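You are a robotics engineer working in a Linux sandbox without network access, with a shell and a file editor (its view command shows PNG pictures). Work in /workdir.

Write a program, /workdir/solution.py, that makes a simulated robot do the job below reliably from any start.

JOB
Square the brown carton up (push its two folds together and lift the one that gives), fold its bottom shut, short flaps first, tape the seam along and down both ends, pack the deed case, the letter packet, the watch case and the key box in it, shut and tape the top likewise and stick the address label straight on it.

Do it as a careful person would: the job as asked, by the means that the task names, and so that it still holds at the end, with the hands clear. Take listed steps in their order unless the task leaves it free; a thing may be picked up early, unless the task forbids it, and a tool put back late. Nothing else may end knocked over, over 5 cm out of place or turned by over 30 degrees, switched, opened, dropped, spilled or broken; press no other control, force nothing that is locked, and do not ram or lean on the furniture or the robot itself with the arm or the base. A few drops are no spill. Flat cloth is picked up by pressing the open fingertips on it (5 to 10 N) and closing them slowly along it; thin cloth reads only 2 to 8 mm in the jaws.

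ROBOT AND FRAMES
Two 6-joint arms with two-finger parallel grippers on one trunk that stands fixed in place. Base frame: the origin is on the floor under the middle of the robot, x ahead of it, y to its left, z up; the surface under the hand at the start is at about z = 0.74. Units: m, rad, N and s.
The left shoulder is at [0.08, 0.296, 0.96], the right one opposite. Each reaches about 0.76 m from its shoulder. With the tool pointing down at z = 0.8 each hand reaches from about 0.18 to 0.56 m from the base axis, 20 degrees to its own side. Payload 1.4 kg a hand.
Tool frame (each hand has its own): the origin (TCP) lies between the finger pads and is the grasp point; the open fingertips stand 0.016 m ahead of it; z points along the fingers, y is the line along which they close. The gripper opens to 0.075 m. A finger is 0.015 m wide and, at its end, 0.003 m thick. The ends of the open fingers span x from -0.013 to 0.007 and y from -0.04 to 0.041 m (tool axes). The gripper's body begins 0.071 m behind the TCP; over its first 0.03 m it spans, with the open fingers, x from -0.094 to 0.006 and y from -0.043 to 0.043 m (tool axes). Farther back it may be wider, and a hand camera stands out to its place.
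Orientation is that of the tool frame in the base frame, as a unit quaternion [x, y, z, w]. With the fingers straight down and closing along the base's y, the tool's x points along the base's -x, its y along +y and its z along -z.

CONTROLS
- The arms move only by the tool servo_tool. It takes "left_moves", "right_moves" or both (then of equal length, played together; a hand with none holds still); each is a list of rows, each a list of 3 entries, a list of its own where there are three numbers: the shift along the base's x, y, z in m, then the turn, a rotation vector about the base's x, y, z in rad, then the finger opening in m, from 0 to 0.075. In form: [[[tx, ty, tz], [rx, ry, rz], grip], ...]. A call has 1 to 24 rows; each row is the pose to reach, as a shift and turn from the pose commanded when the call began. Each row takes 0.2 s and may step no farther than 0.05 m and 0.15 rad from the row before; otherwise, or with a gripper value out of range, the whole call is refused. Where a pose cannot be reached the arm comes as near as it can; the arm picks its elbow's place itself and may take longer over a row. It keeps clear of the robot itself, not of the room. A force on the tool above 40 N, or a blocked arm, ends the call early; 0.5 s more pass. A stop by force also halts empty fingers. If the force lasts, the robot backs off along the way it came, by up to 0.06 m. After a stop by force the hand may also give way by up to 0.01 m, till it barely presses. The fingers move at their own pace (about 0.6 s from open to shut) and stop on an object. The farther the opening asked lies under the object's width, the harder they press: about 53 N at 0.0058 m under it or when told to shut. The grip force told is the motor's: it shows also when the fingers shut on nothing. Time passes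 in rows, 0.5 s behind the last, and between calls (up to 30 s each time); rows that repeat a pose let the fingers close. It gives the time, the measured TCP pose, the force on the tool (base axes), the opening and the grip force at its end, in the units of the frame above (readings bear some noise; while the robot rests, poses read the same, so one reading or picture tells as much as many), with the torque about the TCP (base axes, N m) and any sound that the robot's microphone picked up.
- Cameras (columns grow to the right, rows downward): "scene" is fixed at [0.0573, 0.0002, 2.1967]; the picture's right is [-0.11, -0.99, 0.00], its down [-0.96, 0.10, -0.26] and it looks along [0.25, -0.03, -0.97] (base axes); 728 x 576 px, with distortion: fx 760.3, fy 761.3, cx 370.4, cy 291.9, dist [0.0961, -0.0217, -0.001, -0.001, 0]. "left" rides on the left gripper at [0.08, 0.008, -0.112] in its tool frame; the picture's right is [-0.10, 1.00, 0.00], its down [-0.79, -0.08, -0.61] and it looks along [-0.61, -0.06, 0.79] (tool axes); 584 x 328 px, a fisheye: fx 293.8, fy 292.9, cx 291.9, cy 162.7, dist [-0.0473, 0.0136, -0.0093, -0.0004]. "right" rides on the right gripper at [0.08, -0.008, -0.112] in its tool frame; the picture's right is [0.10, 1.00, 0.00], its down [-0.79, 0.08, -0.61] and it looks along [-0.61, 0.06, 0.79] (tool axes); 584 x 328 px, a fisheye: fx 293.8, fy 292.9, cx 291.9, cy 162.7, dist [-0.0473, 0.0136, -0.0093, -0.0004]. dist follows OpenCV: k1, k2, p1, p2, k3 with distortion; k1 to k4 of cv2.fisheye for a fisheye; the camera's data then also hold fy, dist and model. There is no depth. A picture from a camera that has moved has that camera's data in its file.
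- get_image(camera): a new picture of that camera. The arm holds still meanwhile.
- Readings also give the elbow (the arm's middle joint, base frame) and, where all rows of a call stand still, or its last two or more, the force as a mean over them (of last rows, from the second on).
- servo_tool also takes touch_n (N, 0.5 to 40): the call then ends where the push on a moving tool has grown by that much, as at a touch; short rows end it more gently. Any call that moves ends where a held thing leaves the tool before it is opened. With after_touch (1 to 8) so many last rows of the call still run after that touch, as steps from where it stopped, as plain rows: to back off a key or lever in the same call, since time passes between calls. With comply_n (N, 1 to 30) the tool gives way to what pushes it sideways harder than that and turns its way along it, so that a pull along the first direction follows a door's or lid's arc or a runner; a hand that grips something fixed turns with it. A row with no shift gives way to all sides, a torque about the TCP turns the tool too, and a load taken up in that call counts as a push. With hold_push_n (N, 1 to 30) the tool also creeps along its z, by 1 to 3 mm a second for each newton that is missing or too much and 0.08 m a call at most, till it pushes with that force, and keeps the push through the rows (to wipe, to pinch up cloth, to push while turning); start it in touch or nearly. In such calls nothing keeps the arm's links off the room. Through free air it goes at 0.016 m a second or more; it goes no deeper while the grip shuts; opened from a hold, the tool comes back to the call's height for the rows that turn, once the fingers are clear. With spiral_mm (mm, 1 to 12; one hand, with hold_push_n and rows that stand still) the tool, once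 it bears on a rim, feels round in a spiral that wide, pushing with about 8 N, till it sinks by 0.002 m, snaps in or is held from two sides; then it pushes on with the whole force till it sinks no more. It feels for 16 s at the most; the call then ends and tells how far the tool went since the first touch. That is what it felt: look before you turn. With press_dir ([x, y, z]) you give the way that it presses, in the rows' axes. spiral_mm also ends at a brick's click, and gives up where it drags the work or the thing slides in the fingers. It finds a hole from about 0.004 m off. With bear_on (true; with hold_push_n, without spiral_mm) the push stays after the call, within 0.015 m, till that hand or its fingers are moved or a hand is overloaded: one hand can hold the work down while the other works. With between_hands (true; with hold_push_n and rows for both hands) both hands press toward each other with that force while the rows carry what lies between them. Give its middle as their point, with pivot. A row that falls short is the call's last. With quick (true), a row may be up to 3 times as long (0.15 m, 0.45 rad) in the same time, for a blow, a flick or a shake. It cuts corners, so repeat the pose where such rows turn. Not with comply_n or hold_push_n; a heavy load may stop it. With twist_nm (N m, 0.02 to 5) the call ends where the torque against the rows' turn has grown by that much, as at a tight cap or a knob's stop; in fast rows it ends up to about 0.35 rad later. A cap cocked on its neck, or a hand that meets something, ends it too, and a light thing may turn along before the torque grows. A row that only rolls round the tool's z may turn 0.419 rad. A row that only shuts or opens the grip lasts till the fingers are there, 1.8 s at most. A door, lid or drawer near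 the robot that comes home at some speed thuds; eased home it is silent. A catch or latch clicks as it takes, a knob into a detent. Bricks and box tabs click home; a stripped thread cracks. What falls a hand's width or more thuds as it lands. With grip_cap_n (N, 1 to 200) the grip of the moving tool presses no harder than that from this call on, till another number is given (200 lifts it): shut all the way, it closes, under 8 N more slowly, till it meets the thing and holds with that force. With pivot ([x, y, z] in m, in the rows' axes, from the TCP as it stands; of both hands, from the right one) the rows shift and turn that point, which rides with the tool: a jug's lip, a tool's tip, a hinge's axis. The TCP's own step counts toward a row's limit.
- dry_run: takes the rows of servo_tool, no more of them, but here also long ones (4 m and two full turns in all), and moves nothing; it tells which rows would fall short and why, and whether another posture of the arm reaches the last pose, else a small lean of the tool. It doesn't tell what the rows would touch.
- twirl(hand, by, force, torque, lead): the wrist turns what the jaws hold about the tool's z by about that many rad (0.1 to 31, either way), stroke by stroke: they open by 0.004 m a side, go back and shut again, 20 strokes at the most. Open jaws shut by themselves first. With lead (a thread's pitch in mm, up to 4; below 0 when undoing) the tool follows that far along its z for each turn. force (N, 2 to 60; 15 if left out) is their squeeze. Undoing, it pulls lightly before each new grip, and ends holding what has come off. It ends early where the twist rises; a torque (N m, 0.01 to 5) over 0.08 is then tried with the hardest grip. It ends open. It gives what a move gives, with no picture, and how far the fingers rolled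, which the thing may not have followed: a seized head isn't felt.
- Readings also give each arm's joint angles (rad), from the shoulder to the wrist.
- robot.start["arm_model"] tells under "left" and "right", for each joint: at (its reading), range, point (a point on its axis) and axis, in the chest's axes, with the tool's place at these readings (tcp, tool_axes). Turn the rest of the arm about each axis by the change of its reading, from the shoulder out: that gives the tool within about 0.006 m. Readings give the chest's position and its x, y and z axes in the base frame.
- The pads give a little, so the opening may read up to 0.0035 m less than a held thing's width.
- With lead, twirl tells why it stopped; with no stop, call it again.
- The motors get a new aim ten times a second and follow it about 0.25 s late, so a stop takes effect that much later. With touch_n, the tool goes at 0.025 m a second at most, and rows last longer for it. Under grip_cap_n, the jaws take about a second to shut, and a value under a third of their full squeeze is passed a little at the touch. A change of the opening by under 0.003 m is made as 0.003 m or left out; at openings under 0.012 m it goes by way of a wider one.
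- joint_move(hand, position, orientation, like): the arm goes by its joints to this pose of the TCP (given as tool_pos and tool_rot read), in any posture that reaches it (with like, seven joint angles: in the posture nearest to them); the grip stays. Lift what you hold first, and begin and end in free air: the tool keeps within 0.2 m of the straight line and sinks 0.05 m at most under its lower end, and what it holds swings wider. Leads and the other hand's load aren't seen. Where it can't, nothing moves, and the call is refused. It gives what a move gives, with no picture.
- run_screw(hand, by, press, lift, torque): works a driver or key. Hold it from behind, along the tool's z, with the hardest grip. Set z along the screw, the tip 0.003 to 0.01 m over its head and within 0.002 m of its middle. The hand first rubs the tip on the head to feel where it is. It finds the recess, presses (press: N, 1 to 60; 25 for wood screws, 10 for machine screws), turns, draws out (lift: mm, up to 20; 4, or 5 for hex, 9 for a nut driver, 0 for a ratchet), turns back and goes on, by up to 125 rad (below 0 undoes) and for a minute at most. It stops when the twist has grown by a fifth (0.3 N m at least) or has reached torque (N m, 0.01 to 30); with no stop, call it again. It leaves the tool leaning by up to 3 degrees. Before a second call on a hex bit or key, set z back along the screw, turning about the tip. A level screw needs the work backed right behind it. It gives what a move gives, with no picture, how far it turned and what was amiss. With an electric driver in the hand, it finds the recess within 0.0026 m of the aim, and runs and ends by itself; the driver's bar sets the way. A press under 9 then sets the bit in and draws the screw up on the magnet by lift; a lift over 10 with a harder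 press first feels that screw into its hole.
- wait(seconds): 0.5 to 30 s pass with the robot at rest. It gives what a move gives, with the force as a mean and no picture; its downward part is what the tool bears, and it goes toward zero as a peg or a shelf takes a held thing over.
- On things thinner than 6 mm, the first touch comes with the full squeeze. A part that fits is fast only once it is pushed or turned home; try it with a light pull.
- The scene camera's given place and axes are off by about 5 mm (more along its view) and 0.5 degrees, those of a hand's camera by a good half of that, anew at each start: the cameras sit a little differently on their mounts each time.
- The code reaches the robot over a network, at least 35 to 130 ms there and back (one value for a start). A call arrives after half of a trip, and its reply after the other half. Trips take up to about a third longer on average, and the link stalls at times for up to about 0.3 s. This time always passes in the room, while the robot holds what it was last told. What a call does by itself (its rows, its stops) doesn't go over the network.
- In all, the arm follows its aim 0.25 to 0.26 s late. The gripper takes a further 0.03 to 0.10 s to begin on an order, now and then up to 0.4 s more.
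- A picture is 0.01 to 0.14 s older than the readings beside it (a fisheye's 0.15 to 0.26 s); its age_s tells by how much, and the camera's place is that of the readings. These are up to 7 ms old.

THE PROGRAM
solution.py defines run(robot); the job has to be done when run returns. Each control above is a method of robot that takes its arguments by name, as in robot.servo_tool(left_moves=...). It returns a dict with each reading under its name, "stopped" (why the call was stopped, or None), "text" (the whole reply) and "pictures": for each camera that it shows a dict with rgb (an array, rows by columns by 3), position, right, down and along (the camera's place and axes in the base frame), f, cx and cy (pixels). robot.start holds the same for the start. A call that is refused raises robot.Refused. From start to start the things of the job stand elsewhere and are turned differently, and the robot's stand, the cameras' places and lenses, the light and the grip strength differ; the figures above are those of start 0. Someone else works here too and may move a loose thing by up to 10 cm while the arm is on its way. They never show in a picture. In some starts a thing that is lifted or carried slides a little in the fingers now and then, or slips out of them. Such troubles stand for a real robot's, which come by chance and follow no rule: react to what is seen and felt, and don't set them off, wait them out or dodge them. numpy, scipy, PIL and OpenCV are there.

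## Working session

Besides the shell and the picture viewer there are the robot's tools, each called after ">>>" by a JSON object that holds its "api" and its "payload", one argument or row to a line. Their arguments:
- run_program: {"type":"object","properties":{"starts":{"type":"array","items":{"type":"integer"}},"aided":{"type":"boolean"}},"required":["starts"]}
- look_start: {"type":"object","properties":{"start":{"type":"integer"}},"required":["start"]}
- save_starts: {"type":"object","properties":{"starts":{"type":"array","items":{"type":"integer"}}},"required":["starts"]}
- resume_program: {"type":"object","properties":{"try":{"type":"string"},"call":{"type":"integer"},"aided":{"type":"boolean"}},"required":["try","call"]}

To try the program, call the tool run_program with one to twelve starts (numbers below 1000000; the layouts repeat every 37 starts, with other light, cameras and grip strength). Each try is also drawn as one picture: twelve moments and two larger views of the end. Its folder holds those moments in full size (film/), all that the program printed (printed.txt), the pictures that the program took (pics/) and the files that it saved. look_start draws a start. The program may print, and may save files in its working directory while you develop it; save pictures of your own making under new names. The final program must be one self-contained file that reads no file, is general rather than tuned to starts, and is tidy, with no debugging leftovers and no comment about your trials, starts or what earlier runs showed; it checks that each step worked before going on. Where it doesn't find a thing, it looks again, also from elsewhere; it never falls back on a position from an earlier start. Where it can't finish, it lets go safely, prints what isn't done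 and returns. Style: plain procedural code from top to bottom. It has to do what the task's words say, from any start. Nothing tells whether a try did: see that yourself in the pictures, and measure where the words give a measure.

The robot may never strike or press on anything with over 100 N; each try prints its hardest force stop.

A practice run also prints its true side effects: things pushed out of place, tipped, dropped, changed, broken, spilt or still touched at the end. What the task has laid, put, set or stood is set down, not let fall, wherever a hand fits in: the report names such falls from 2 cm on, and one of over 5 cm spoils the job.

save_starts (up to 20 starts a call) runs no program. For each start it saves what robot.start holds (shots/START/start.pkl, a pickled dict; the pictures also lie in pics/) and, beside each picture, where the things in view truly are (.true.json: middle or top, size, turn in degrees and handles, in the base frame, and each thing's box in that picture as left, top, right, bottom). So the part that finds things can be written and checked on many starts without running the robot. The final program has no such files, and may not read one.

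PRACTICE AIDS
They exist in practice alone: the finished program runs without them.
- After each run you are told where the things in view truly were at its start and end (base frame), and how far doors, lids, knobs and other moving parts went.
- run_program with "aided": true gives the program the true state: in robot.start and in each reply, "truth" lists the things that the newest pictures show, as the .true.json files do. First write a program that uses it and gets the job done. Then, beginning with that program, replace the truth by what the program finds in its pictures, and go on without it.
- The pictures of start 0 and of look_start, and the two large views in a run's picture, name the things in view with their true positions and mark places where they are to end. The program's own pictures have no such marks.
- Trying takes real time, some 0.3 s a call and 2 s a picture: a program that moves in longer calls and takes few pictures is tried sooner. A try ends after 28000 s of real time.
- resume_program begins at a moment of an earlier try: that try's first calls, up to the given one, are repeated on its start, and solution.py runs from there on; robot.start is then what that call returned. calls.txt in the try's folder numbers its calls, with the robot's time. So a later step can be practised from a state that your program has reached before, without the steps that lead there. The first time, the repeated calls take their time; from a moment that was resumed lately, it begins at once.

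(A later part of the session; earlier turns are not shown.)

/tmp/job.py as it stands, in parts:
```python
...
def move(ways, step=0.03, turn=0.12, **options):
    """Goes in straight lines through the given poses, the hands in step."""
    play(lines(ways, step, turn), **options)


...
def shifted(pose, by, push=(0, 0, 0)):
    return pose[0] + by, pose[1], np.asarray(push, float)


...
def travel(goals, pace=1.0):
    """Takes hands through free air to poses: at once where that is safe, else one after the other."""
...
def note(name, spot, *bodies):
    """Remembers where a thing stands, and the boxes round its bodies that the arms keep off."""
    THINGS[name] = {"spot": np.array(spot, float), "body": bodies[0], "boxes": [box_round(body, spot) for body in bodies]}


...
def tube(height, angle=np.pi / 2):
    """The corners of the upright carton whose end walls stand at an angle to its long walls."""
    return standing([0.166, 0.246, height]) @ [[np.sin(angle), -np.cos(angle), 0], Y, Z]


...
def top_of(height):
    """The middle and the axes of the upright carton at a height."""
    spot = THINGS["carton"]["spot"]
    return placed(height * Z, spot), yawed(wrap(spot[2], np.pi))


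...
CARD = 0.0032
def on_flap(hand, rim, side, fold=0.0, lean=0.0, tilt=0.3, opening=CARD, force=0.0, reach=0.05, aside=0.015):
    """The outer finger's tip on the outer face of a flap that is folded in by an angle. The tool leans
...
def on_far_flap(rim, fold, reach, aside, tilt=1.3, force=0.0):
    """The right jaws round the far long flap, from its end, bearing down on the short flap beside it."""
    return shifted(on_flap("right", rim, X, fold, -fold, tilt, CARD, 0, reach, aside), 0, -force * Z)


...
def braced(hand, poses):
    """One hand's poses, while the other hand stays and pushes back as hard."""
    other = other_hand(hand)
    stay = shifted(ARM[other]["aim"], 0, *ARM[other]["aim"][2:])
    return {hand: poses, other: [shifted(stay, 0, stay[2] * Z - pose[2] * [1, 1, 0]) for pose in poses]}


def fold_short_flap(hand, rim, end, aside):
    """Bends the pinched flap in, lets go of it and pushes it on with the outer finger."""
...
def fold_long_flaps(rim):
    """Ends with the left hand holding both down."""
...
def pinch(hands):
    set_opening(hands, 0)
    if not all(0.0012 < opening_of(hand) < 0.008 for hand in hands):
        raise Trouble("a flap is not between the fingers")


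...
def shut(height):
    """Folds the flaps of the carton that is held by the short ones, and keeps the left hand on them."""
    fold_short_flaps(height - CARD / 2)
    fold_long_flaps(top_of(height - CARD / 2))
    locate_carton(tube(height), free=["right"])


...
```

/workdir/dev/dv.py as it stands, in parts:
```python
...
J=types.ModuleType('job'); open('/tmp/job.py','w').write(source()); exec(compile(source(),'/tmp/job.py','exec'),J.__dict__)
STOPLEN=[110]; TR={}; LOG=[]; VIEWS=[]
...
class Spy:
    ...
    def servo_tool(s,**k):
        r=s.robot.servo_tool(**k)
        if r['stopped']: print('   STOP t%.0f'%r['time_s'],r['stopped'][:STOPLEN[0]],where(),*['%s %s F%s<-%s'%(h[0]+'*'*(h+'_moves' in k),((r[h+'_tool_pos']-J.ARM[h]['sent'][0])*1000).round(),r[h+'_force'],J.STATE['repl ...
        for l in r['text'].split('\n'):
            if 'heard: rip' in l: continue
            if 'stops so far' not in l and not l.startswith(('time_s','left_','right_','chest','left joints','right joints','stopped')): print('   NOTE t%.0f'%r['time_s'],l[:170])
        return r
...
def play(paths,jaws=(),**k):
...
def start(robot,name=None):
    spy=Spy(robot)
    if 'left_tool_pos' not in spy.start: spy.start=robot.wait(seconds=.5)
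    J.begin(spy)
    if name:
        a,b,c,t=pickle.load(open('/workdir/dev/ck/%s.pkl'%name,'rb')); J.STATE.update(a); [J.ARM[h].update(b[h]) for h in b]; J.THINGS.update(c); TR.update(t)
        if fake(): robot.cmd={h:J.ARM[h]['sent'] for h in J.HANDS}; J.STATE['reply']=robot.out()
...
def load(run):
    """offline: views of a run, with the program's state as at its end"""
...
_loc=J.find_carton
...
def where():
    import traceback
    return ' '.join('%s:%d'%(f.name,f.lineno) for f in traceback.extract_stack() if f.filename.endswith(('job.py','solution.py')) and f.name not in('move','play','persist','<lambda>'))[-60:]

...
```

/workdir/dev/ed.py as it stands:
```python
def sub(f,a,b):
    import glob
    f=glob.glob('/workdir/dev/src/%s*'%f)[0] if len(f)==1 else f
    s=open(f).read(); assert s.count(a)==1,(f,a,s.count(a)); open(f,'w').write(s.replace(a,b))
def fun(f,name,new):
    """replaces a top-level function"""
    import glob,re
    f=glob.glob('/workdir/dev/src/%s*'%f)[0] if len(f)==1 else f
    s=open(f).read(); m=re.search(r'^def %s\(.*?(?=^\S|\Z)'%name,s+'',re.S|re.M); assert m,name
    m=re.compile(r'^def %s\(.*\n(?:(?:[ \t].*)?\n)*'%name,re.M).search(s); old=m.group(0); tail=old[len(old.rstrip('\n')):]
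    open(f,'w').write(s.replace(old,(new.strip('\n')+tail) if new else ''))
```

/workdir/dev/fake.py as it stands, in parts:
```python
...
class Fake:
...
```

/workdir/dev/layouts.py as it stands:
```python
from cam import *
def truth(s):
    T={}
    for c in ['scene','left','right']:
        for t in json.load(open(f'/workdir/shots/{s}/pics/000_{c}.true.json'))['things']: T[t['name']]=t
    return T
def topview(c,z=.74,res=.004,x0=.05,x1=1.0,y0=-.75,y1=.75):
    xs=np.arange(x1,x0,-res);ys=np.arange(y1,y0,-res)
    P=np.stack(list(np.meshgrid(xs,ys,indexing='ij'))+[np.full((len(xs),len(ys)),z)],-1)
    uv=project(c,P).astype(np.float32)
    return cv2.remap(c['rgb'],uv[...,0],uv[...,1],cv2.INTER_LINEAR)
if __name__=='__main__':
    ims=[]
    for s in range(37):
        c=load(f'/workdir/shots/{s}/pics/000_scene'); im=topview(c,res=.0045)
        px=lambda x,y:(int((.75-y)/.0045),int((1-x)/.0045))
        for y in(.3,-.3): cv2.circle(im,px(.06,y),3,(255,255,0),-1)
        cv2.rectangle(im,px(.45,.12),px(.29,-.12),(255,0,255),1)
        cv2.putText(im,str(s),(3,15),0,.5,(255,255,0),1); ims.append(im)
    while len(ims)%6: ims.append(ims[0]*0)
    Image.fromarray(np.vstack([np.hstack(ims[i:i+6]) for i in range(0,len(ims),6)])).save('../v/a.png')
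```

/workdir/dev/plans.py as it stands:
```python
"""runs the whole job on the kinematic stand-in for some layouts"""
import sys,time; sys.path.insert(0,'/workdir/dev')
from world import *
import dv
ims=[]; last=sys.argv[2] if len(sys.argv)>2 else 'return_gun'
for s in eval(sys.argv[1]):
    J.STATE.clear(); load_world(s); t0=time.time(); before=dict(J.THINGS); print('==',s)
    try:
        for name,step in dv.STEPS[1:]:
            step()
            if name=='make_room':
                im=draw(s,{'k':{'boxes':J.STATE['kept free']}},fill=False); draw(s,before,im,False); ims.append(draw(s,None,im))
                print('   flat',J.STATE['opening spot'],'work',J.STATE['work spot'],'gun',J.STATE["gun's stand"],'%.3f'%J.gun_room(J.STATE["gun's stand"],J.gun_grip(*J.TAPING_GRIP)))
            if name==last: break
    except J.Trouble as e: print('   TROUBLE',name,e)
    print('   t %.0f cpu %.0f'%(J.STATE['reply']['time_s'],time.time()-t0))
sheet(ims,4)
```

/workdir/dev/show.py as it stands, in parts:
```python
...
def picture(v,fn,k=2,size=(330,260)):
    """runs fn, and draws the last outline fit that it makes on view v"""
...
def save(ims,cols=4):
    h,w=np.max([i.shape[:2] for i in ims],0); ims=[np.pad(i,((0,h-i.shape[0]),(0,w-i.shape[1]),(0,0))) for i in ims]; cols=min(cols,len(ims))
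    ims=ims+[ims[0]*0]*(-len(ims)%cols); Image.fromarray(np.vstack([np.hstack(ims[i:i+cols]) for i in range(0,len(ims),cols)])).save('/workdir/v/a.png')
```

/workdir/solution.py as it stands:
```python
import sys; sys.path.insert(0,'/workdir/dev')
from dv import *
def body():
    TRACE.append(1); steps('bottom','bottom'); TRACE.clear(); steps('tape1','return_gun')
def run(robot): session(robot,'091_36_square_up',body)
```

```bash
cd /workdir && cat runs/092*/log.txt | cut -c1-200
```

```text
# bottom t198
   > fold_short_flaps:1262 fold_short_flap:1236 r[ 1 -2  2] w0.003 t199 [-0.3, 0.2, 0.7] [-1.3, -2.8, 0.4] a [89.7] l[0.399, 0.125, 0.872] r[0.407, -0.119, 0.874] lb 3 rb 17 bb 1 lt -1
   > fold_short_flaps:1262 fold_short_flap:1237 r[ 2 -9 -1] w0.041 l[-2  7  0] w0.003 t202 [1.1, 4.9, 3.5] [-0.3, -6.4, -0.3] a [90.1] l[0.399, 0.131, 0.871] r[0.409, -0.112, 0.881] lb 5 rb 32 bb 1 lt
   > fold_short_flaps:1262 fold_short_flap:1239 r[ 2 -2 -1] w0.040 l[-2  6  0] w0.003 t206 [-0.6, -1.3, 2.2] [0.8, 2.5, 2.1] a [90.6] l[0.397, 0.127, 0.871] r[0.409, -0.116, 0.871] lb 2 rb 132 bb 1 ft
   > shut:1329 fold_short_flaps:1263 r[ 0  2 -4] w0.040 l[-1  1  1] w0.003 t208 [-0.8, 1.5, -0.7] [-0.2, -0.3, -0.2] a [87.6] l[0.398, 0.122, 0.872] r[0.423, -0.121, 0.872] rb 79 lt -1
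   > shut:1329 fold_short_flaps:1264 r[ 0 -2 -1] w0.040 t210 [-0.8, 1.8, 0.5] [-0.1, -0.3, -0.3] a [87.6] l[0.399, 0.122, 0.872] r[0.424, -0.121, 0.872] rb 79 lt -1 ft 1
  carton t210 90 [0.414 0.031 0.082] 0.65 [  0.935   0.762  11.529 200.   ] true ([0.411, 0.003, 0.916], -84.0) rb 79 lt -1 ft 1
   > fold_short_flaps:1266 take_far_flap:1250 l[0 1 0] w0.003 t212 [-1.7, 1.9, -0.2] [0.7, -0.4, 0.2] a [87.6] l[0.4, 0.092, 0.872] r[0.408, -0.151, 0.871] rb 79 lt -1 ft 1
  carton t212 90 [0.408 0.003 0.028] 0.64 [  0.767   0.999   9.945 200.   ] true ([0.404, -0.026, 0.916], -88.0) rb 79 lt -1 ft 1
   > take_far_flap:1253 set_opening:293 r[ 0 -2 -1] w0.045 t213 [-1.3, 0.1, 0.4] [0.1, 0.0, 0.5] a [87.6] l[0.4, 0.092, 0.872] r[0.408, -0.151, 0.871] rb 79 lt -1 ft 1
   > take_far_flap:1254 travel:374 r[0 1 2] w0.045 t216 [-0.7, -0.1, -0.3] [-1.7, -0.3, 0.0] a [87.5] l[0.399, 0.094, 0.872] r[0.409, -0.15, 0.871] lb 1 rb 79 lt -1
   > fold_short_flaps:1266 take_far_flap:1255 r[ 3 -2  7] w0.045 t219 [0.6, 2.6, 0.9] [1.2, -8.5, 9.4] a [87.5] l[0.397, 0.111, 0.871] r[0.415, -0.132, 0.871] lb 4 rb 80 lt -1
   > pinch:1298 set_opening:293 r[ 4 -2  7] w0.003 t220 [0.8, 3.0, 1.0] [0.0, -6.9, 9.2] a [87.7] l[0.397, 0.111, 0.871] r[0.415, -0.132, 0.871] lb 4 rb 80 bb 1 lt -1
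   > fold_short_flaps:1268 fold_short_flap:1236 l[-2 -3  1] w0.003 t222 [-2.0, 1.7, 0.3] [0.7, 0.0, 7.0] a [87.7] l[0.397, 0.116, 0.872] r[0.413, -0.127, 0.872] lb 16 rb 80 bb 1 lt -1
   > fold_short_flaps:1268 fold_short_flap:1237 l[-1 11 -2] w0.041 r[3 1 8] w0.003 t224 [-1.3, 7.0, 0.7] [1.9, -5.9, 11.4] a [92.7] l[0.399, 0.108, 0.873] r[0.415, -0.135, 0.871] lb 15 rb 75 fb -2 bb 
   STOP t227 stopped in row 10 (left hand): the force on the tool passed its limit at 42 N (the readings are from after the hut:1329 fold_short_flaps:1268 fold_short_flap:1239 send:220 l* [-20.  15. -
   > fold_short_flaps:1268 fold_short_flap:1239 l[0 0 0] w0.042 r[0 0 0] w0.003 t227 [0.2, 0.1, 15.1] [0.7, -1.7, 0.8] a [92.6] l[0.394, 0.109, 0.871] r[0.411, -0.134, 0.871] lb 52 rb 72 fb -2 lt -1
FAILED t227 Trouble('stopped in row 10 (left hand): the force on the tool passed its limit at 42 N (the readings are from after the stop); the commanded pose is now the measured one') body:4 steps:243
end C [0.321, -0.022, 0.871] yaw -86.0 tilt 90 | frbo -2 | lebo 52 | leto -1 | lewa 93 | ribo 72 | riwa 93
```

```bash
cd /workdir && cat > /tmp/t.py <<'EOF'
import sys; sys.path.insert(0,'/workdir/dev')
from show import *
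import fake as F
print(np.array([F.Fake(s).start['pictures']['scene']['position'] for s in range(37)]).T.round(2))
V,_=load('092'); v=[v for v in V if v['t']>209][0]; J.note('carton',[.405,0,0],J.tube(.262))
a=picture(v,lambda:dv._loc(J.tube(.262),(),[v]),3,(640,640))[0]
V,_=load('091'); v=[v for v in V if v['t']>184][0]; J.note('carton',[.4,-.03,.6],J.tube(.262))
b=picture(v,lambda:dv._loc(lambda a:J.tube(.262,a),(),[v],(.6,1)),3,(640,640))[0]
save([a,b])
EOF
python /tmp/t.py
```

```text
[[ 0.06  0.25  0.12  0.23  0.27  0.18  0.21  0.22  0.38  0.28  0.18 -0.01  0.21  0.16  0.04  0.38  0.    0.01  0.28  0.04  0.14  0.26 -0.05  0.27 -0.03  0.23  0.13
   0.33  0.09  0.12  0.15  0.21  0.17  0.07  0.14  0.22  0.2 ]
 [ 0.    0.22  0.15  0.18  0.01  0.08  0.23  0.14  0.82  0.07  0.04  0.22  0.03  0.12 -0.46  0.2   0.15 -0.01 -0.14  0.42  0.32  0.32  0.19 -0.02  1.03  0.53 -0.18
  -0.12 -0.1  -0.27  0.1   0.25  0.26  0.23  0.14  0.    0.22]
 [ 2.2   1.85  2.21  1.88  1.97  1.89  1.83  1.9   1.67  1.86  1.85  2.25  1.98  1.89  2.15  1.85  2.21  1.89  1.95  2.2   1.85  1.85  2.18  1.95  1.56  1.76  1.92
   1.86  1.88  1.93  1.92  1.86  1.88  2.17  1.83  1.9   1.91]]
```

View /workdir/v/a.png

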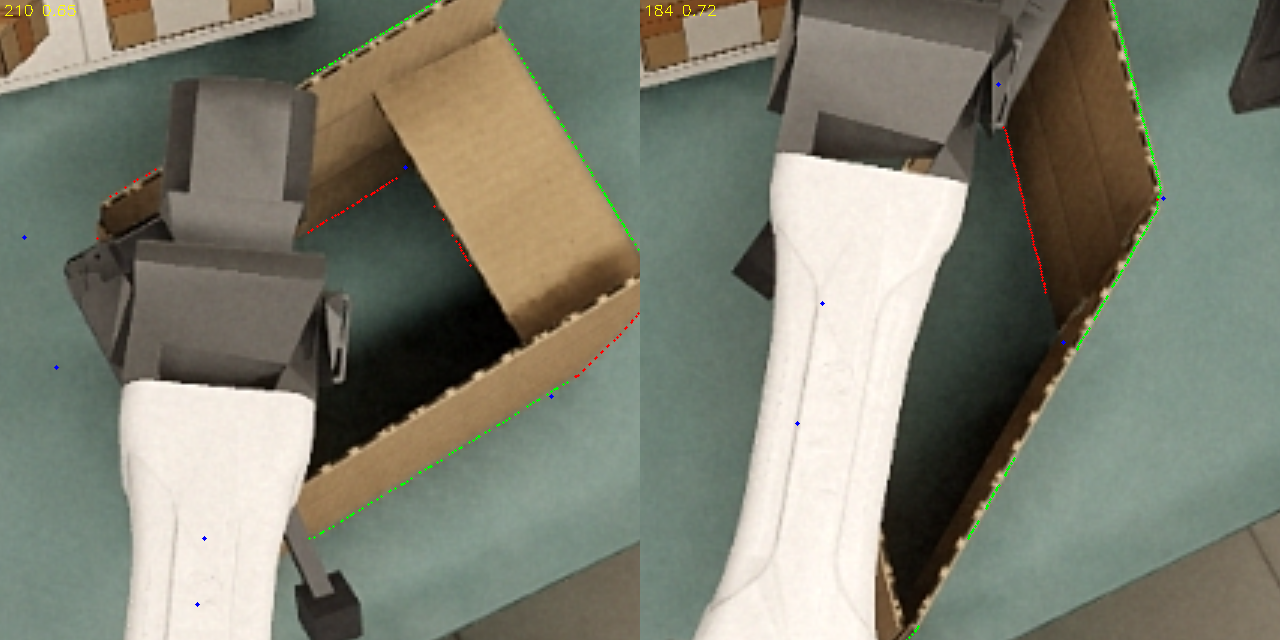

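```bash
cd /workdir && cat > /tmp/e.py <<'EOF'
import sys; sys.path.insert(0,'/workdir/dev')
from ed import *
fun('f','take_far_flap','')
fun('f','fold_short_flaps','''
def fold_short_flaps(rim):
    """The right flap is creased far enough to stay down; the far long flap then comes over both and traps them."""
    fold_short_flap("right", rim, 2.35, 0.015)
    play(braced("right", [on_flap("right", rim, -Y, fold, 0.2, 0.1, 0.04, 0, 0.06) for fold in np.linspace(2.35, 0.5, 8)]))
    move({"right": [on_flap("right", rim, -Y, 0, 0.3, 0.3, 0.04, reach=0.1),
                    shifted(on_flap("right", rim, -Y, 0, 0.5, 0.3, 0.04, reach=0.08), -0.08 * Y)],
          "left": [on_flap("left", rim, Y)]})
    travel({"right": on_far_flap(rim, 0, 0.055, 0.145, 1.15)})
    move({"right": [on_far_flap(rim, 0, 0.05, 0.065), on_far_flap(rim, 0, 0.01, 0.065, force=3)]}, 0.012)
    pinch(["right"])
    fold_short_flap("left", rim, 1.65, 0.05)
    play({"right": [on_far_flap(rim, fold, 0.01, 0.065, force=3) for fold in np.linspace(0, 0.75, 9)]})
    move({"left": [on_flap("left", rim, Y, 1.2, 0.3, 0.1, 0.04, 0, 0.065, 0.05),
                   shifted(on_flap("left", rim, Y, 0, 0.5, 0.2, 0.04, reach=0.07, aside=0.04), 0.08 * Y)]})
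''')
sub('f','''    fold_short_flaps(height - CARD / 2)
    fold_long_flaps(top_of(height - CARD / 2))
''','''    rim = top_of(height - CARD / 2)
    fold_short_flaps(rim)
    fold_long_flaps(rim)
''')
sub('dev/dv.py',"r['stopped'][:STOPLEN[0]],where(),","r['stopped'][11:].split('(the read')[0].split(';')[0].replace('the force on the tool passed its limit at',''),where()[-36:],")
EOF
python /tmp/e.py; python dev/plans.py '[36]' bottom
```

```text
== 36
   flat [0.431 0.1   0.   ] work [0.405 0.    0.   ] gun [ 0.27 -0.46  0.55] 0.035
   t 146 cpu 6
```

>>> {"api": "resume_program", "payload": {
  "try": "091_start36",
  "call": 139,
  "aided": true
}}

```text
start 36: the program ran to its end; ended at 227 s after 25 calls; force stops 1, the hardest at 45 N; side effects: cp carton left bottom is still touched; cp carton back bottom is still touched; cp carton right bottom is still touched; picture: runs/093_start36/film.png
truly, at the start (base frame, m): deed case middle [0.474, -0.37, 0.758], turned -39.0 degrees; brown carton inside top [0.39, 0.174, 0.823], turned -100.0 degrees; letter packet middle [0.293, 0.429, 0.752], turned -104.0 degrees; watch case middle [0.303, 0.592, 0.756], turned 78.0 degrees; key box middle [0.4, 0.414, 0.753], turned -67.0 degrees; address label middle [0.579, 0.429, 0.815], turned -61.0 degrees; brown carton back bottom flap middle [0.315, 0.026, 0.751], turned to 0.0 degrees (shut 90.0, open 0.0); brown carton right bottom flap middle [0.312, -0.015, 0.745], turned to -0.0 degrees (shut 90.0, open 0.0); brown carton back wall middle [0.405, 0.009, 0.751], turned to 178.0 degrees (shut 90.0, open 0.0); brown carton front bottom flap middle [0.344, 0.183, 0.742], turned to 0.0 degrees (shut 90.0, open 0.0); brown carton left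 bottom flap middle [0.355, 0.222, 0.748], turned to 0.0 degrees (shut 90.0, open 0.0); brown carton back top flap middle [0.495, -0.007, 0.751], turned to 0.0 degrees (shut 90.0, open 0.0); brown carton left wall middle [0.441, 0.206, 0.748], turned to 2.0 degrees (shut 90.0, open 0.0); brown carton front top flap middle [0.524, 0.15, 0.742], turned to 0.0 degrees (shut 90.0, open 0.0); brown carton left top flap middle [0.527, 0.19, 0.748], turned to 0.0 degrees (shut 90.0, open 0.0); red tape gun middle [0.508, -0.207, 0.769], turned -5.0 degrees
truly, at the end (base frame, m): brown carton middle [0.302, 0.004, 0.872], turned -95.0 degrees; deed case middle [0.474, -0.37, 0.758], turned -39.0 degrees; letter packet middle [0.293, 0.429, 0.752], turned -104.0 degrees; watch case middle [0.303, 0.592, 0.756], turned 78.0 degrees; key box middle [0.4, 0.414, 0.753], turned -67.0 degrees; address label middle [0.579, 0.429, 0.815], turned -61.0 degrees; brown carton left bottom flap middle [0.391, 0.08, 0.921], turned to 93.7 degrees (shut 90.0, open 0.0); brown carton back bottom flap middle [0.452, -0.005, 0.965], turned to 15.1 degrees (shut 90.0, open 0.0); brown carton right bottom flap middle [0.374, -0.082, 0.922], turned to 83.5 degrees (shut 90.0, open 0.0); brown carton front bottom flap middle [0.297, 0.001, 0.963], turned to -3.0 degrees (shut 90.0, open 0.0); brown carton back wall middle [0.465, -0.003, 0.876], turned to 87.5 degrees (shut 90.0, open 0.0); brown carton left wall middle [0.394, 0.122, 0.878], turned to 92.4 degrees (shut 90.0, open 0.0); brown carton right wall middle [0.374, -0.121, 0.869], turned to 92.5 degrees (shut 90.0, open 0.0); brown carton front top flap middle [0.317, 0.006, 0.783], turned to 18.1 degrees (shut 90.0, open 0.0);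 brown carton left top flap middle [0.396, 0.126, 0.791], turned to -1.2 degrees (shut 90.0, open 0.0); brown carton back top flap middle [0.469, 0.0, 0.785], turned to -1.8 degrees (shut 90.0, open 0.0)
truly, parts that move: brown carton back bottom flap turns from 90 (shut) to 0 (open) degrees: 0 at the start, -1.3 to 15.1 on the way, 15.1 at the end; brown carton right bottom flap turns from 90 (shut) to 0 (open) degrees: -0 at the start, -0 to 134.1 on the way, 83.5 at the end; brown carton back wall turns from 90 (shut) to 0 (open) degrees: 178 at the start, 87.5 to 178 on the way, 87.5 at the end; brown carton front bottom flap turns from 90 (shut) to 0 (open) degrees: 0 at the start, -3 to 0.2 on the way, -3 at the end; brown carton left bottom flap turns from 90 (shut) to 0 (open) degrees: 0 at the start, 0 to 93.7 on the way, 93.7 at the end; brown carton back top flap turns from 90 (shut) to 0 (open) degrees: 0 at the start, -2.9 to 0.3 on the way, -1.8 at the end; brown carton left wall turns from 90 (shut) to 0 (open) degrees: 2 at the start, 2 to 92.5 on the way, 92.4 at the end; brown carton front top flap turns from 90 (shut) to 0 (open) degrees: 0 at the start, 0 to 18.1 on the way, 18.1 at the end
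FAILED t227 Trouble('stopped in row 9 (right hand): the force on the tool passed its limit at 45 N (the readings are from after the stop); the commanded pose is
```

```bash
cd /workdir && tail -n +6 runs/093*/log.txt | cut -c1-200
```

```text
   > shut:1317 fold_short_flaps:1249 r[ 0  0 -1] w0.040 l[ 0 -1  0] w0.003 t210 [0.0, 1.4, -0.7] [1.3, 0.1, 0.7] a [87.6] l[0.4, 0.119, 0.872] r[0.413, -0.124, 0.871] rb 78 lt -1
   > fold_short_flaps:1252 travel:374 r[-1 -1  0] w0.040 t214 [-1.3, 0.6, -0.2] [-1.9, -0.2, -0.7] a [87.6] l[0.4, 0.119, 0.872] r[0.413, -0.124, 0.871] rb 78 lt -1
   > shut:1317 fold_short_flaps:1253 r[ 0 -1 -1] w0.040 t216 [-0.1, -0.3, -0.1] [-0.2, -0.2, 2.0] a [87.6] l[0.4, 0.119, 0.872] r[0.413, -0.124, 0.871] rb 87
   > pinch:1285 set_opening:293 r[ 1 -1 -1] w0.003 t218 [0.3, 0.1, -0.8] [-0.7, -0.4, 1.3] a [89.5] l[0.4, 0.12, 0.872] r[0.403, -0.124, 0.871] rb 86
   > fold_short_flaps:1255 fold_short_flap:1236 l[0 1 1] w0.003 t219 [-0.9, 2.8, -0.1] [-1.5, -1.9, 0.9] a [89.9] l[0.401, 0.12, 0.872] r[0.402, -0.123, 0.872] lb 17 rb 85
   > fold_short_flaps:1255 fold_short_flap:1237 l[-1 11 -1] w0.040 r[0 0 0] w0.003 t222 [0.5, 4.7, 1.7] [0.3, -4.3, 3.6] a [92.5] l[0.399, 0.115, 0.874] r[0.403, -0.128, 0.871] lb 27 rb 80 fb -1
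   > fold_short_flaps:1255 fold_short_flap:1239 l[17  5  4] w0.040 r[-4 -1 -1] w0.003 t224 [2.8, 1.7, 10.0] [-2.6, -2.3, 1.0] a [92.3] l[0.392, 0.116, 0.871] r[0.397, -0.128, 0.871] lb 92 rb 80 fb -2 
   STOP t227 row 9 (right hand):  45 N  :1317 fold_short_flaps:1256 send:220 l [15.  6.  9.] F[1.9, 2.0, 7.5]<-[2.8, 1.7, 10.0] r* [-29.  -0.   3.] F[1.0, -2.2, 15.8]<-[-2.6, -2.3, 1.0]
   > shut:1317 fold_short_flaps:1256 r[0 0 0] w0.003 t227 [1.9, 2.0, 7.5] [1.0, -2.2, 15.8] a [92.5] l[0.394, 0.122, 0.878] r[0.374, -0.121, 0.869] lb 94 rb 83 fb -3 bb 15 lt -1 ft 18 bt -2
FAILED t227 Trouble('stopped in row 9 (right hand): the force on the tool passed its limit at 45 N (the readings are from after the stop); the commanded pose is now the measured one') body:4 steps:243
end C [0.302, 0.004, 0.872] yaw -95.0 tilt 89 | babo 15 | bato -2 | frbo -3 | frto 18 | lebo 94 | leto -1 | lewa 92 | ribo 84 | riwa 92
```

```bash
cd /workdir && wc -l dev/src/*.py && cat dev/src/a_core.py dev/src/b_route.py
```

```text
  297 dev/src/a_core.py
  124 dev/src/b_route.py
  208 dev/src/c_see.py
  354 dev/src/d_things.py
  196 dev/src/e_carton.py
  145 dev/src/f_flaps.py
  182 dev/src/g_tape.py
  173 dev/src/h_goods.py
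   91 dev/src/i_label.py
  118 dev/src/j_run.py
 1888 total
"""Squares up the brown carton, tapes its bottom, packs it, tapes its top and labels it."""
import itertools
import re

import cv2
import numpy as np
from scipy.spatial.transform import Rotation

HANDS = ("left", "right")
SIDE = {"left": 1, "right": -1}
X, Y, Z = np.eye(3)
DOWN = np.diag([-1.0, 1.0, -1.0])
TABLE = 0.74
OPEN = 0.075
TIP = np.array([-0.003, 0.0, 0.016])

JOINT_LOW = np.array([-2.583, -1.536, 0.35, -1.536, 0.035, -2.059])
JOINT_HIGH = np.array([3.019, 2.059, 3.054, 1.536, 3.107, 2.059])
STIFFNESS = np.array([290.0, 290.0, 290.0, 12.0, 13.5, 10.0])
MOUNTING_PLATE = (np.array([0.05, 0.0, 0.861]), np.eye(3), np.array([0.121, 0.425, 0.031]))

STATE = {}
ARM = {}
THINGS = {}


class Trouble(Exception):
    """A step did not work."""


class Slip(Trouble):
    """A thing has left the fingers."""


# ---------------------------------------------------------------- geometry

def unit(v):
    v = np.asarray(v, float)
    return v / np.linalg.norm(v, axis=-1, keepdims=True)


def rot(vector):
    return cv2.Rodrigues(np.asarray(vector, float))[0]


def rotvec(matrix):
    return Rotation.from_matrix(matrix).as_rotvec()


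def yawed(angle):
    return rot([0, 0, angle])


def wrap(angle, period=2 * np.pi):
    return (angle + period / 2) % period - period / 2


def axes_from(z, x):
    """Axes with this z, and with x as near to the given one as may be."""
    z = unit(z)
    x = unit(x - z * np.dot(x, z))
    return np.column_stack([x, np.cross(z, x), z])


def apart(one, other):
    """How much two spots (x, y, turn) differ, in metres."""
    return np.linalg.norm((one - other) * [1, 1, 0.15])


def box_corners(half):
    return np.array([[i, j, k] for i in (-1, 1) for j in (-1, 1) for k in (-1, 1)]) * half


def box_gap(centres, radii, box):
    """How far some balls stay from a box (middle, axes, half sizes)."""
    out = np.abs((centres - box[0]) @ box[1]) - box[2]
    return (np.linalg.norm(np.maximum(out, 0), axis=1) + np.minimum(out.max(1), 0) - radii).min()


# ---------------------------------------------------------------- the arms' build

def chain(hand, q):
    """Tool position, tool axes, and a point on and the axis of each joint."""
    s = SIDE[hand]
    axes = np.array([[0, 0, -s], Y, Y, Y, [-s, 0, 0], Y], float)
    links = np.array([[0.06, 0.3 * s, 0.92], [0.02, 0, 0.04], [0, 0, 0.264], [-0.06, 0, 0.245], [0, 0, 0.074],
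                      [0, 0, 0]])
    place, turn, points = np.zeros(3), np.eye(3), np.zeros((6, 3))
    for i in range(6):
        place = points[i] = place + turn @ links[i]
        turn = turn @ rot(axes[i] * q[i])
        axes[i] = turn @ axes[i]
    return place + turn @ [0.044, -0.1663 * s, 0], turn @ [[1, 0, 0], [0, 0, -s], [0, s, 0]], points, axes


def joints_for(hand, pose):
    """The joint angles that give a tool pose; None where it is too far off."""
    s = SIDE[hand]
    wrist = pose[0] - pose[1] @ [0.044, 0, 0.1663] - [0.06, 0.3 * s, 0.96]
    swing = np.arctan2(wrist[1], wrist[0])
    local = yawed(-swing) @ pose[1]
    pitch = np.arctan2(local[0, 2], local[2, 2]) % (2 * np.pi)
    out = np.hypot(wrist[0], wrist[1]) - 0.02 - 0.074 * np.sin(pitch)
    up = wrist[2] - 0.074 * np.cos(pitch)
    upper, lower = 0.264, np.hypot(0.06, 0.245)
    cosine = (out ** 2 + up ** 2 - upper ** 2 - lower ** 2) / (2 * upper * lower)
    if abs(cosine) > 1:
        return None
    bend = np.arccos(cosine)
    shoulder = np.arctan2(out, up) - np.arctan2(lower * np.sin(bend), upper + lower * cosine)
    elbow = bend + np.arctan2(0.06, 0.245)
    return np.array([-s * swing, shoulder, elbow, wrap(pitch - shoulder - elbow),
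                     np.arccos(np.clip(-s * local[1, 2], -1, 1)), np.arctan2(-s * local[1, 0], local[1, 1])])


def reach_margin(hand, pose):
    """How many radians the joints stay from their ends."""
    q = joints_for(hand, pose)
    return -1.0 if q is None else min((q - JOINT_LOW).min(), (JOINT_HIGH - q).min())


def hand_balls(opening):
    """Balls (x, y, z, radius) round fingers, gripper and camera; the first six are the fingers' ends."""
    half = opening / 2
    finger = [(-0.003, half + 0.002, 0.009, 0.007), (-0.008, half + 0.004, -0.008, 0.012),
              (-0.018, half + 0.006, -0.028, 0.018), (-0.012, half + 0.01, -0.055, 0.018),
              (-0.044, half + 0.01, -0.052, 0.02), (-0.076, half + 0.01, -0.058, 0.018),
              (-0.012, 0.025, -0.086, 0.022), (-0.044, 0.025, -0.086, 0.022), (-0.076, 0.025, -0.086, 0.022)]
    balls = [(x, s * y, z, r) for x, y, z, r in finger for s in (-1, 1)]
    balls += [(-0.044, 0, z, 0.034) for z in (-0.115, -0.14, -0.166)]
    return np.array(balls + [(0.04, 0, -0.115, 0.018), (0.085, 0, -0.122, 0.03)])


def arm_balls(hand, pose, opening):
    """Centres and radii of balls round the hand, what it holds, the wrist and the arm."""
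    balls = np.vstack([hand_balls(opening), ARM[hand]["held balls"]])
    centres, radii = pose[0] + balls[:, :3] @ pose[1].T, balls[:, 3]
    q = joints_for(hand, pose)
    if q is None:
        return centres, radii
    _, _, points, axes = chain(hand, q)
    motor = points[4] + np.outer([0.03, 0.068], axes[4] * SIDE[hand])
    links = [np.linspace(points[1], points[2], 5)[1:4], np.linspace(points[2], points[3], 6)]
    return np.vstack([centres, motor, *links]), np.r_[radii, 0.04, 0.04, [0.045] * 3, 0.05, [0.04] * 4, 0.045]


def arms_gap(one, other):
    return (np.linalg.norm(one[0][:, None] - other[0], axis=2) - one[1][:, None] - other[1]).min()


def joint_torques(hand, q, loads):
    """What outer forces (point in the tool's frame, force) do at the joints."""
    place, turn, points, axes = chain(hand, q)
    return sum(((axes * np.cross(place + turn @ at - points, force)).sum(1) for at, force in loads), np.zeros(6))


# ---------------------------------------------------------------- moving
# A pose is (position, axes) or (position, axes, push): where the tool truly is to be, and with
# what force it is to bear on the work there. The soft joints are commanded beyond it to match.

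def read_joints(hand):
    return np.array(STATE["reply"][hand + "_joint angles"])[[0, 1, 3, 4, 5, 6]]


def read_pose(hand):
    reply = STATE["reply"]
    return np.array(reply[hand + "_tool_pos"], float), Rotation.from_quat(reply[hand + "_tool_rot"]).as_matrix()


def true_pose(hand):
    place, turn, _, _ = chain(hand, read_joints(hand) + ARM[hand]["offset"])
    return place + ARM[hand]["shift"], turn


def opening_of(hand):
    return STATE["reply"][hand + "_gripper_width"]


def begin(robot):
    STATE.update({"robot": robot, "reply": robot.start, "table": {}, "table edges": np.array([[0.15, -0.85], [1.1, 0.85]])})
    THINGS.clear()
    for hand in HANDS:
        ARM[hand] = {"sent": read_pose(hand), "aim": read_pose(hand), "opening": min(OPEN, opening_of(hand)),
                     "offset": np.zeros(6), "shift": np.zeros(3), "mount": np.zeros(6), "felt": 0.0}
        carry_nothing(hand)


def carry_nothing(hand):
    ARM[hand].update({"good": None, "weight": [], "point": TIP, "held balls": np.zeros((0, 4))})


def command_for(hand, pose):
    arm = ARM[hand]
    q = joints_for(hand, (pose[0] - arm["shift"], pose[1]))
    if q is None:
        raise Trouble("a place is out of the %s arm's reach" % hand)
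    loads = arm["weight"] + [(arm["point"], -np.asarray(push, float)) for push in pose[2:]]
    q = q - arm["offset"] - joint_torques(hand, q, loads) / STIFFNESS
    return chain(hand, np.clip(q, JOINT_LOW + 0.01, JOINT_HIGH - 0.01))[:2]


def between(a, b, count):
    """Poses in even steps from a (left out) to b."""
    turn = rotvec(b[1] @ a[1].T)
    pushes = [np.asarray(pose[2], float) if len(pose) > 2 else np.zeros(3) for pose in (a, b)]
    return [(a[0] + (b[0] - a[0]) * t, rot(turn * t) @ a[1], pushes[0] + (pushes[1] - pushes[0]) * t)
            for t in np.arange(1, count + 1) / count]


def steps_between(a, b, step, turn):
    return max(1, int(np.ceil(max(np.linalg.norm(b[0] - a[0]) / step, np.linalg.norm(rotvec(b[1] @ a[1].T)) / turn))))


def send(rows, options):
    """One call of the servo with rows (position, axes, opening). Tells how many of them are done."""
    moves, count = {}, len(next(iter(rows.values())))
    for hand in rows:
        place, axes = ARM[hand]["sent"]
        moves[hand + "_moves"] = [[(row[0] - place).tolist(), rotvec(row[1] @ axes.T).tolist(), float(row[2])] for row in rows[hand]]
    reply = STATE["reply"] = STATE["robot"].servo_tool(**moves, **options)
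    STATE["tape heard"] = STATE.get("tape heard") or "heard: rip" in reply["text"]
    short = [hand for hand in rows if re.search(r"%s hand out of reach.*\b%d\b[ :]" % (hand, count), reply["text"])]
    stop = re.search(r"row (\d+) \((left|right)", reply["stopped"] or "")
    count = int(stop[1]) if stop else count
    for hand in rows:
        ARM[hand].update(sent=rows[hand][count - 1][:2], opening=rows[hand][count - 1][2], aim=true_pose(hand))
    for hand in HANDS if reply["stopped"] else short:
        ARM[hand]["sent"] = read_pose(hand)
    if stop and "left the tool" in reply["stopped"]:
        if ARM[stop[2]]["opening"] < 0.002:
            raise Slip("a thing has slipped out of the %s hand" % stop[2])
        return count - 1
    if reply["stopped"] or short:
        raise Trouble(reply["stopped"] or "the %s arm fell short" % short[0])
    return count


def play(paths, jaws=(), **options):
    """Runs lists of poses, one list a hand, side by side, while the jaws named go evenly to new openings."""
    rows, last = {hand: [] for hand in paths}, {hand: ARM[hand]["sent"] for hand in paths}
    for i in range(max(map(len, paths.values()))):
        ahead = {hand: command_for(hand, path[min(i, len(path) - 1)]) for hand, path in paths.items()}
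        count = max(steps_between(last[hand], ahead[hand], 0.048, 0.147) for hand in paths)
        for hand in paths:
            rows[hand] += between(last[hand], ahead[hand], count)
        last = ahead
    for hand, poses in rows.items():
        openings = np.linspace(ARM[hand]["opening"], dict(jaws).get(hand, ARM[hand]["opening"]), len(poses) + 1)[1:]
        rows[hand] = [(*pose[:2], opening) for pose, opening in zip(poses, openings)]
    while any(rows.values()):
        lead = max(steps_between(ARM[hand]["sent"], rest[0], 0.0481, 0.1471) for hand, rest in rows.items())
        rows = {hand: [(*pose[:2], rest[0][2]) for pose in between(ARM[hand]["sent"], rest[0][:2], lead)] + rest[1:]
                for hand, rest in rows.items()}
        total = max(map(len, rows.values()))
        done = send({hand: rest[:int(np.ceil(total / np.ceil(total / 24)))] for hand, rest in rows.items()}, options)
        rows = {hand: rest[done:] for hand, rest in rows.items()}
    for hand, path in paths.items():
        ARM[hand]["aim"] = path[-1]


def lines(ways, step, turn):
    paths, last = {hand: [] for hand in ways}, {hand: ARM[hand]["aim"] for hand in ways}
    for i in range(max(map(len, ways.values()))):
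        ahead = {hand: way[min(i, len(way) - 1)] for hand, way in ways.items()}
        count = max(steps_between(last[hand], ahead[hand], step, turn) for hand in ways)
        for hand in ways:
            paths[hand] += between(last[hand], ahead[hand], count)
        last = ahead
    return paths


def move(ways, step=0.03, turn=0.12, **options):
    """Goes in straight lines through the given poses, the hands in step."""
    play(lines(ways, step, turn), **options)


def together(poses):
    return {hand: [both[hand] for both in poses] for hand in poses[0]}


def shifted(pose, by, push=(0, 0, 0)):
    return pose[0] + by, pose[1], np.asarray(push, float)


def tip_pose(point, axes, push=(0, 0, 0)):
    """The tool pose that has the fingertips at a point."""
    return point - axes @ TIP, axes, np.asarray(push, float)


def set_opening(hands, opening, **options):
    for hand in hands:
        ARM[hand]["opening"] = opening
    play({hand: [ARM[hand]["aim"]] for hand in hands}, **options)


def pause(seconds=0.5):
    STATE["reply"] = STATE["robot"].wait(seconds=seconds)


# ---------------------------------------------------------------- finding a free way

def other_hand(hand):
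    return HANDS[1 - HANDS.index(hand)]


def gaps(hand, pose, beside=None, ignore=(), opening=None):
    """How far the arm stays from the table, the robot, the other arm (its balls) and each known thing."""
    centres, radii = balls = arm_balls(hand, pose, ARM[hand]["opening"] if opening is None else opening)
    found = [(centres[:, 2] - radii).min() - TABLE, box_gap(centres, radii, MOUNTING_PLATE) - 0.005]
    found += [box_gap(centres, radii, box) for name, thing in THINGS.items() if name not in ignore
              for box in thing["boxes"]]
    return np.array(found + ([arms_gap(balls, beside) - 0.01] if beside else []))


def room(hand, poses, opening, ignore=("carton",)):
    """How freely the arm takes some poses: the least of its gaps and of its joints' margins."""
    least = min(0.12 * reach_margin(hand, pose) for pose in poses)
    if least < 0.005:
        return least - 0.1
    for pose in poses:
        found = gaps(hand, pose, None, ignore, opening)
        least = min(least, found[1:].min(), 3 * found[0] + 0.025)
    return least


def balls_now(hand):
    return arm_balls(hand, ARM[hand]["aim"], ARM[hand]["opening"])


def swing(hand, a, b, pace):
    """Poses along which the joints go evenly from one set of angles to another."""
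    coarse = [chain(hand, q)[:2] for q in np.linspace(a, b, 7)]
    count = sum(steps_between(p, r, 0.004 * pace, 0.0135 * pace) for p, r in zip(coarse, coarse[1:]))
    return [chain(hand, q)[:2] for q in np.linspace(a, b, count // 10 + 2)[1:]]


def route(hand, goal, beside, pace):
    """A way that keeps clear of everything, through up to two halts; None if there is none."""
    start = ARM[hand]["aim"]
    first, last = joints_for(hand, start), joints_for(hand, goal)
    if last is None or arms_gap(arm_balls(hand, goal, ARM[hand]["opening"]), beside) < 0.005:
        return None
    needed = np.minimum(np.minimum(gaps(hand, start, beside), gaps(hand, goal, beside)) - 0.003, 0.022)
    random = np.random.default_rng(0)
    ways = [[]]
    for spread in np.linspace(0.15, 0.9, 150):
        shares = np.sort(random.uniform(0, 1, random.integers(1, 3)))
        halts = [first + (last - first) * t + random.normal(0, spread, 6) * [0.6, 0.6, 0.6, 1, 1, 1] - [0, 0.2, 0.1, 0, 0, 0]
                 for t in shares]
        ways.append([np.clip(q, JOINT_LOW + 0.15, JOINT_HIGH - 0.15) for q in halts])
    ways = sorted(([first, *halts, last] for halts in ways), key=lambda w: np.linalg.norm(np.diff(w, axis=0), axis=1).sum())
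    for way in ways:
        path = [pose for a, b in zip(way, way[1:]) for pose in swing(hand, a, b, pace)]
        if all((gaps(hand, pose, beside) >= needed).all() and reach_margin(hand, pose) > -0.02 for pose in path):
            return path
    return None


def travel(goals, pace=1.0):
    """Takes hands through free air to poses: at once where that is safe, else one after the other."""
    for order in (list(goals), list(goals)[::-1]):
        balls, paths = {hand: balls_now(hand) for hand in HANDS}, {}
        for hand in order:
            paths[hand] = route(hand, goals[hand], balls[other_hand(hand)], pace)
            balls[hand] = arm_balls(hand, goals[hand], ARM[hand]["opening"])
        if all(paths.values()):
            break
    else:
        raise Trouble("there is no free way for the arm")
    at_once = len(paths) == 2 and all(
        arms_gap(*(arm_balls(hand, path[min(i, len(path) - 1)], OPEN) for hand, path in paths.items())) > 0.03
        for i in range(max(map(len, paths.values()))))
    for group in [paths] if at_once else [{hand: path} for hand, path in paths.items()]:
        play(group)


def park_pose(hand):
    return chain(hand, [-1.2, -0.25, 1.9, 1.2, 1.57, 0])[:2]


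def park(hands=HANDS):
    travel({hand: park_pose(hand) for hand in hands})


def feel_table(poses):
    """Lowers hands to poses in which the fingertips should just touch the table, and on till they do.
    Notes for each how much higher than thought the table is."""
    heights, depth = {hand: np.inf for hand in poses}, -0.006
    while heights:
        if depth > 0.02:
            raise Trouble("the table is not to be felt")
        move({hand: [shifted(poses[hand], -depth * Z)] * 2 for hand in heights}, 0.008)
        for hand, before in list(heights.items()):
            place, axes = true_pose(hand)
            heights[hand] = (place + axes @ TIP - poses[hand][0] - poses[hand][1] @ TIP)[2]
            if before - heights[hand] < 0.001:
                ARM[hand]["felt"] += heights.pop(hand)
        depth += 0.004


def withdraw(hands):
    """Takes empty hands off the work, back along their fingers."""
    for hand in hands:
        if len(ARM[hand]["held balls"]) and opening_of(hand) > 0.012:
            continue
        carry_nothing(hand)
        pose = ARM[hand]["aim"] = true_pose(hand)
        set_opening([hand], min(OPEN, opening_of(hand) + 0.02), grip_cap_n=200)
        ends = [shifted(pose, length * unit(0.5 * Z - pose[1] @ Z)) for length in (0.1, 0.06, 0.03)]
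        for end in [end for end in ends if reach_margin(hand, end) > 0 and gaps(hand, end)[1] > 0][:1]:
            move({hand: [end]}, 0.015)


def persist(step, *arguments, free=HANDS, tries=4):
    """Runs a step, and after a trouble runs it again from its beginning."""
    for _ in range(tries - 1):
        try:
            return step(*arguments)
        except Trouble:
            withdraw(free)
    return step(*arguments)
```

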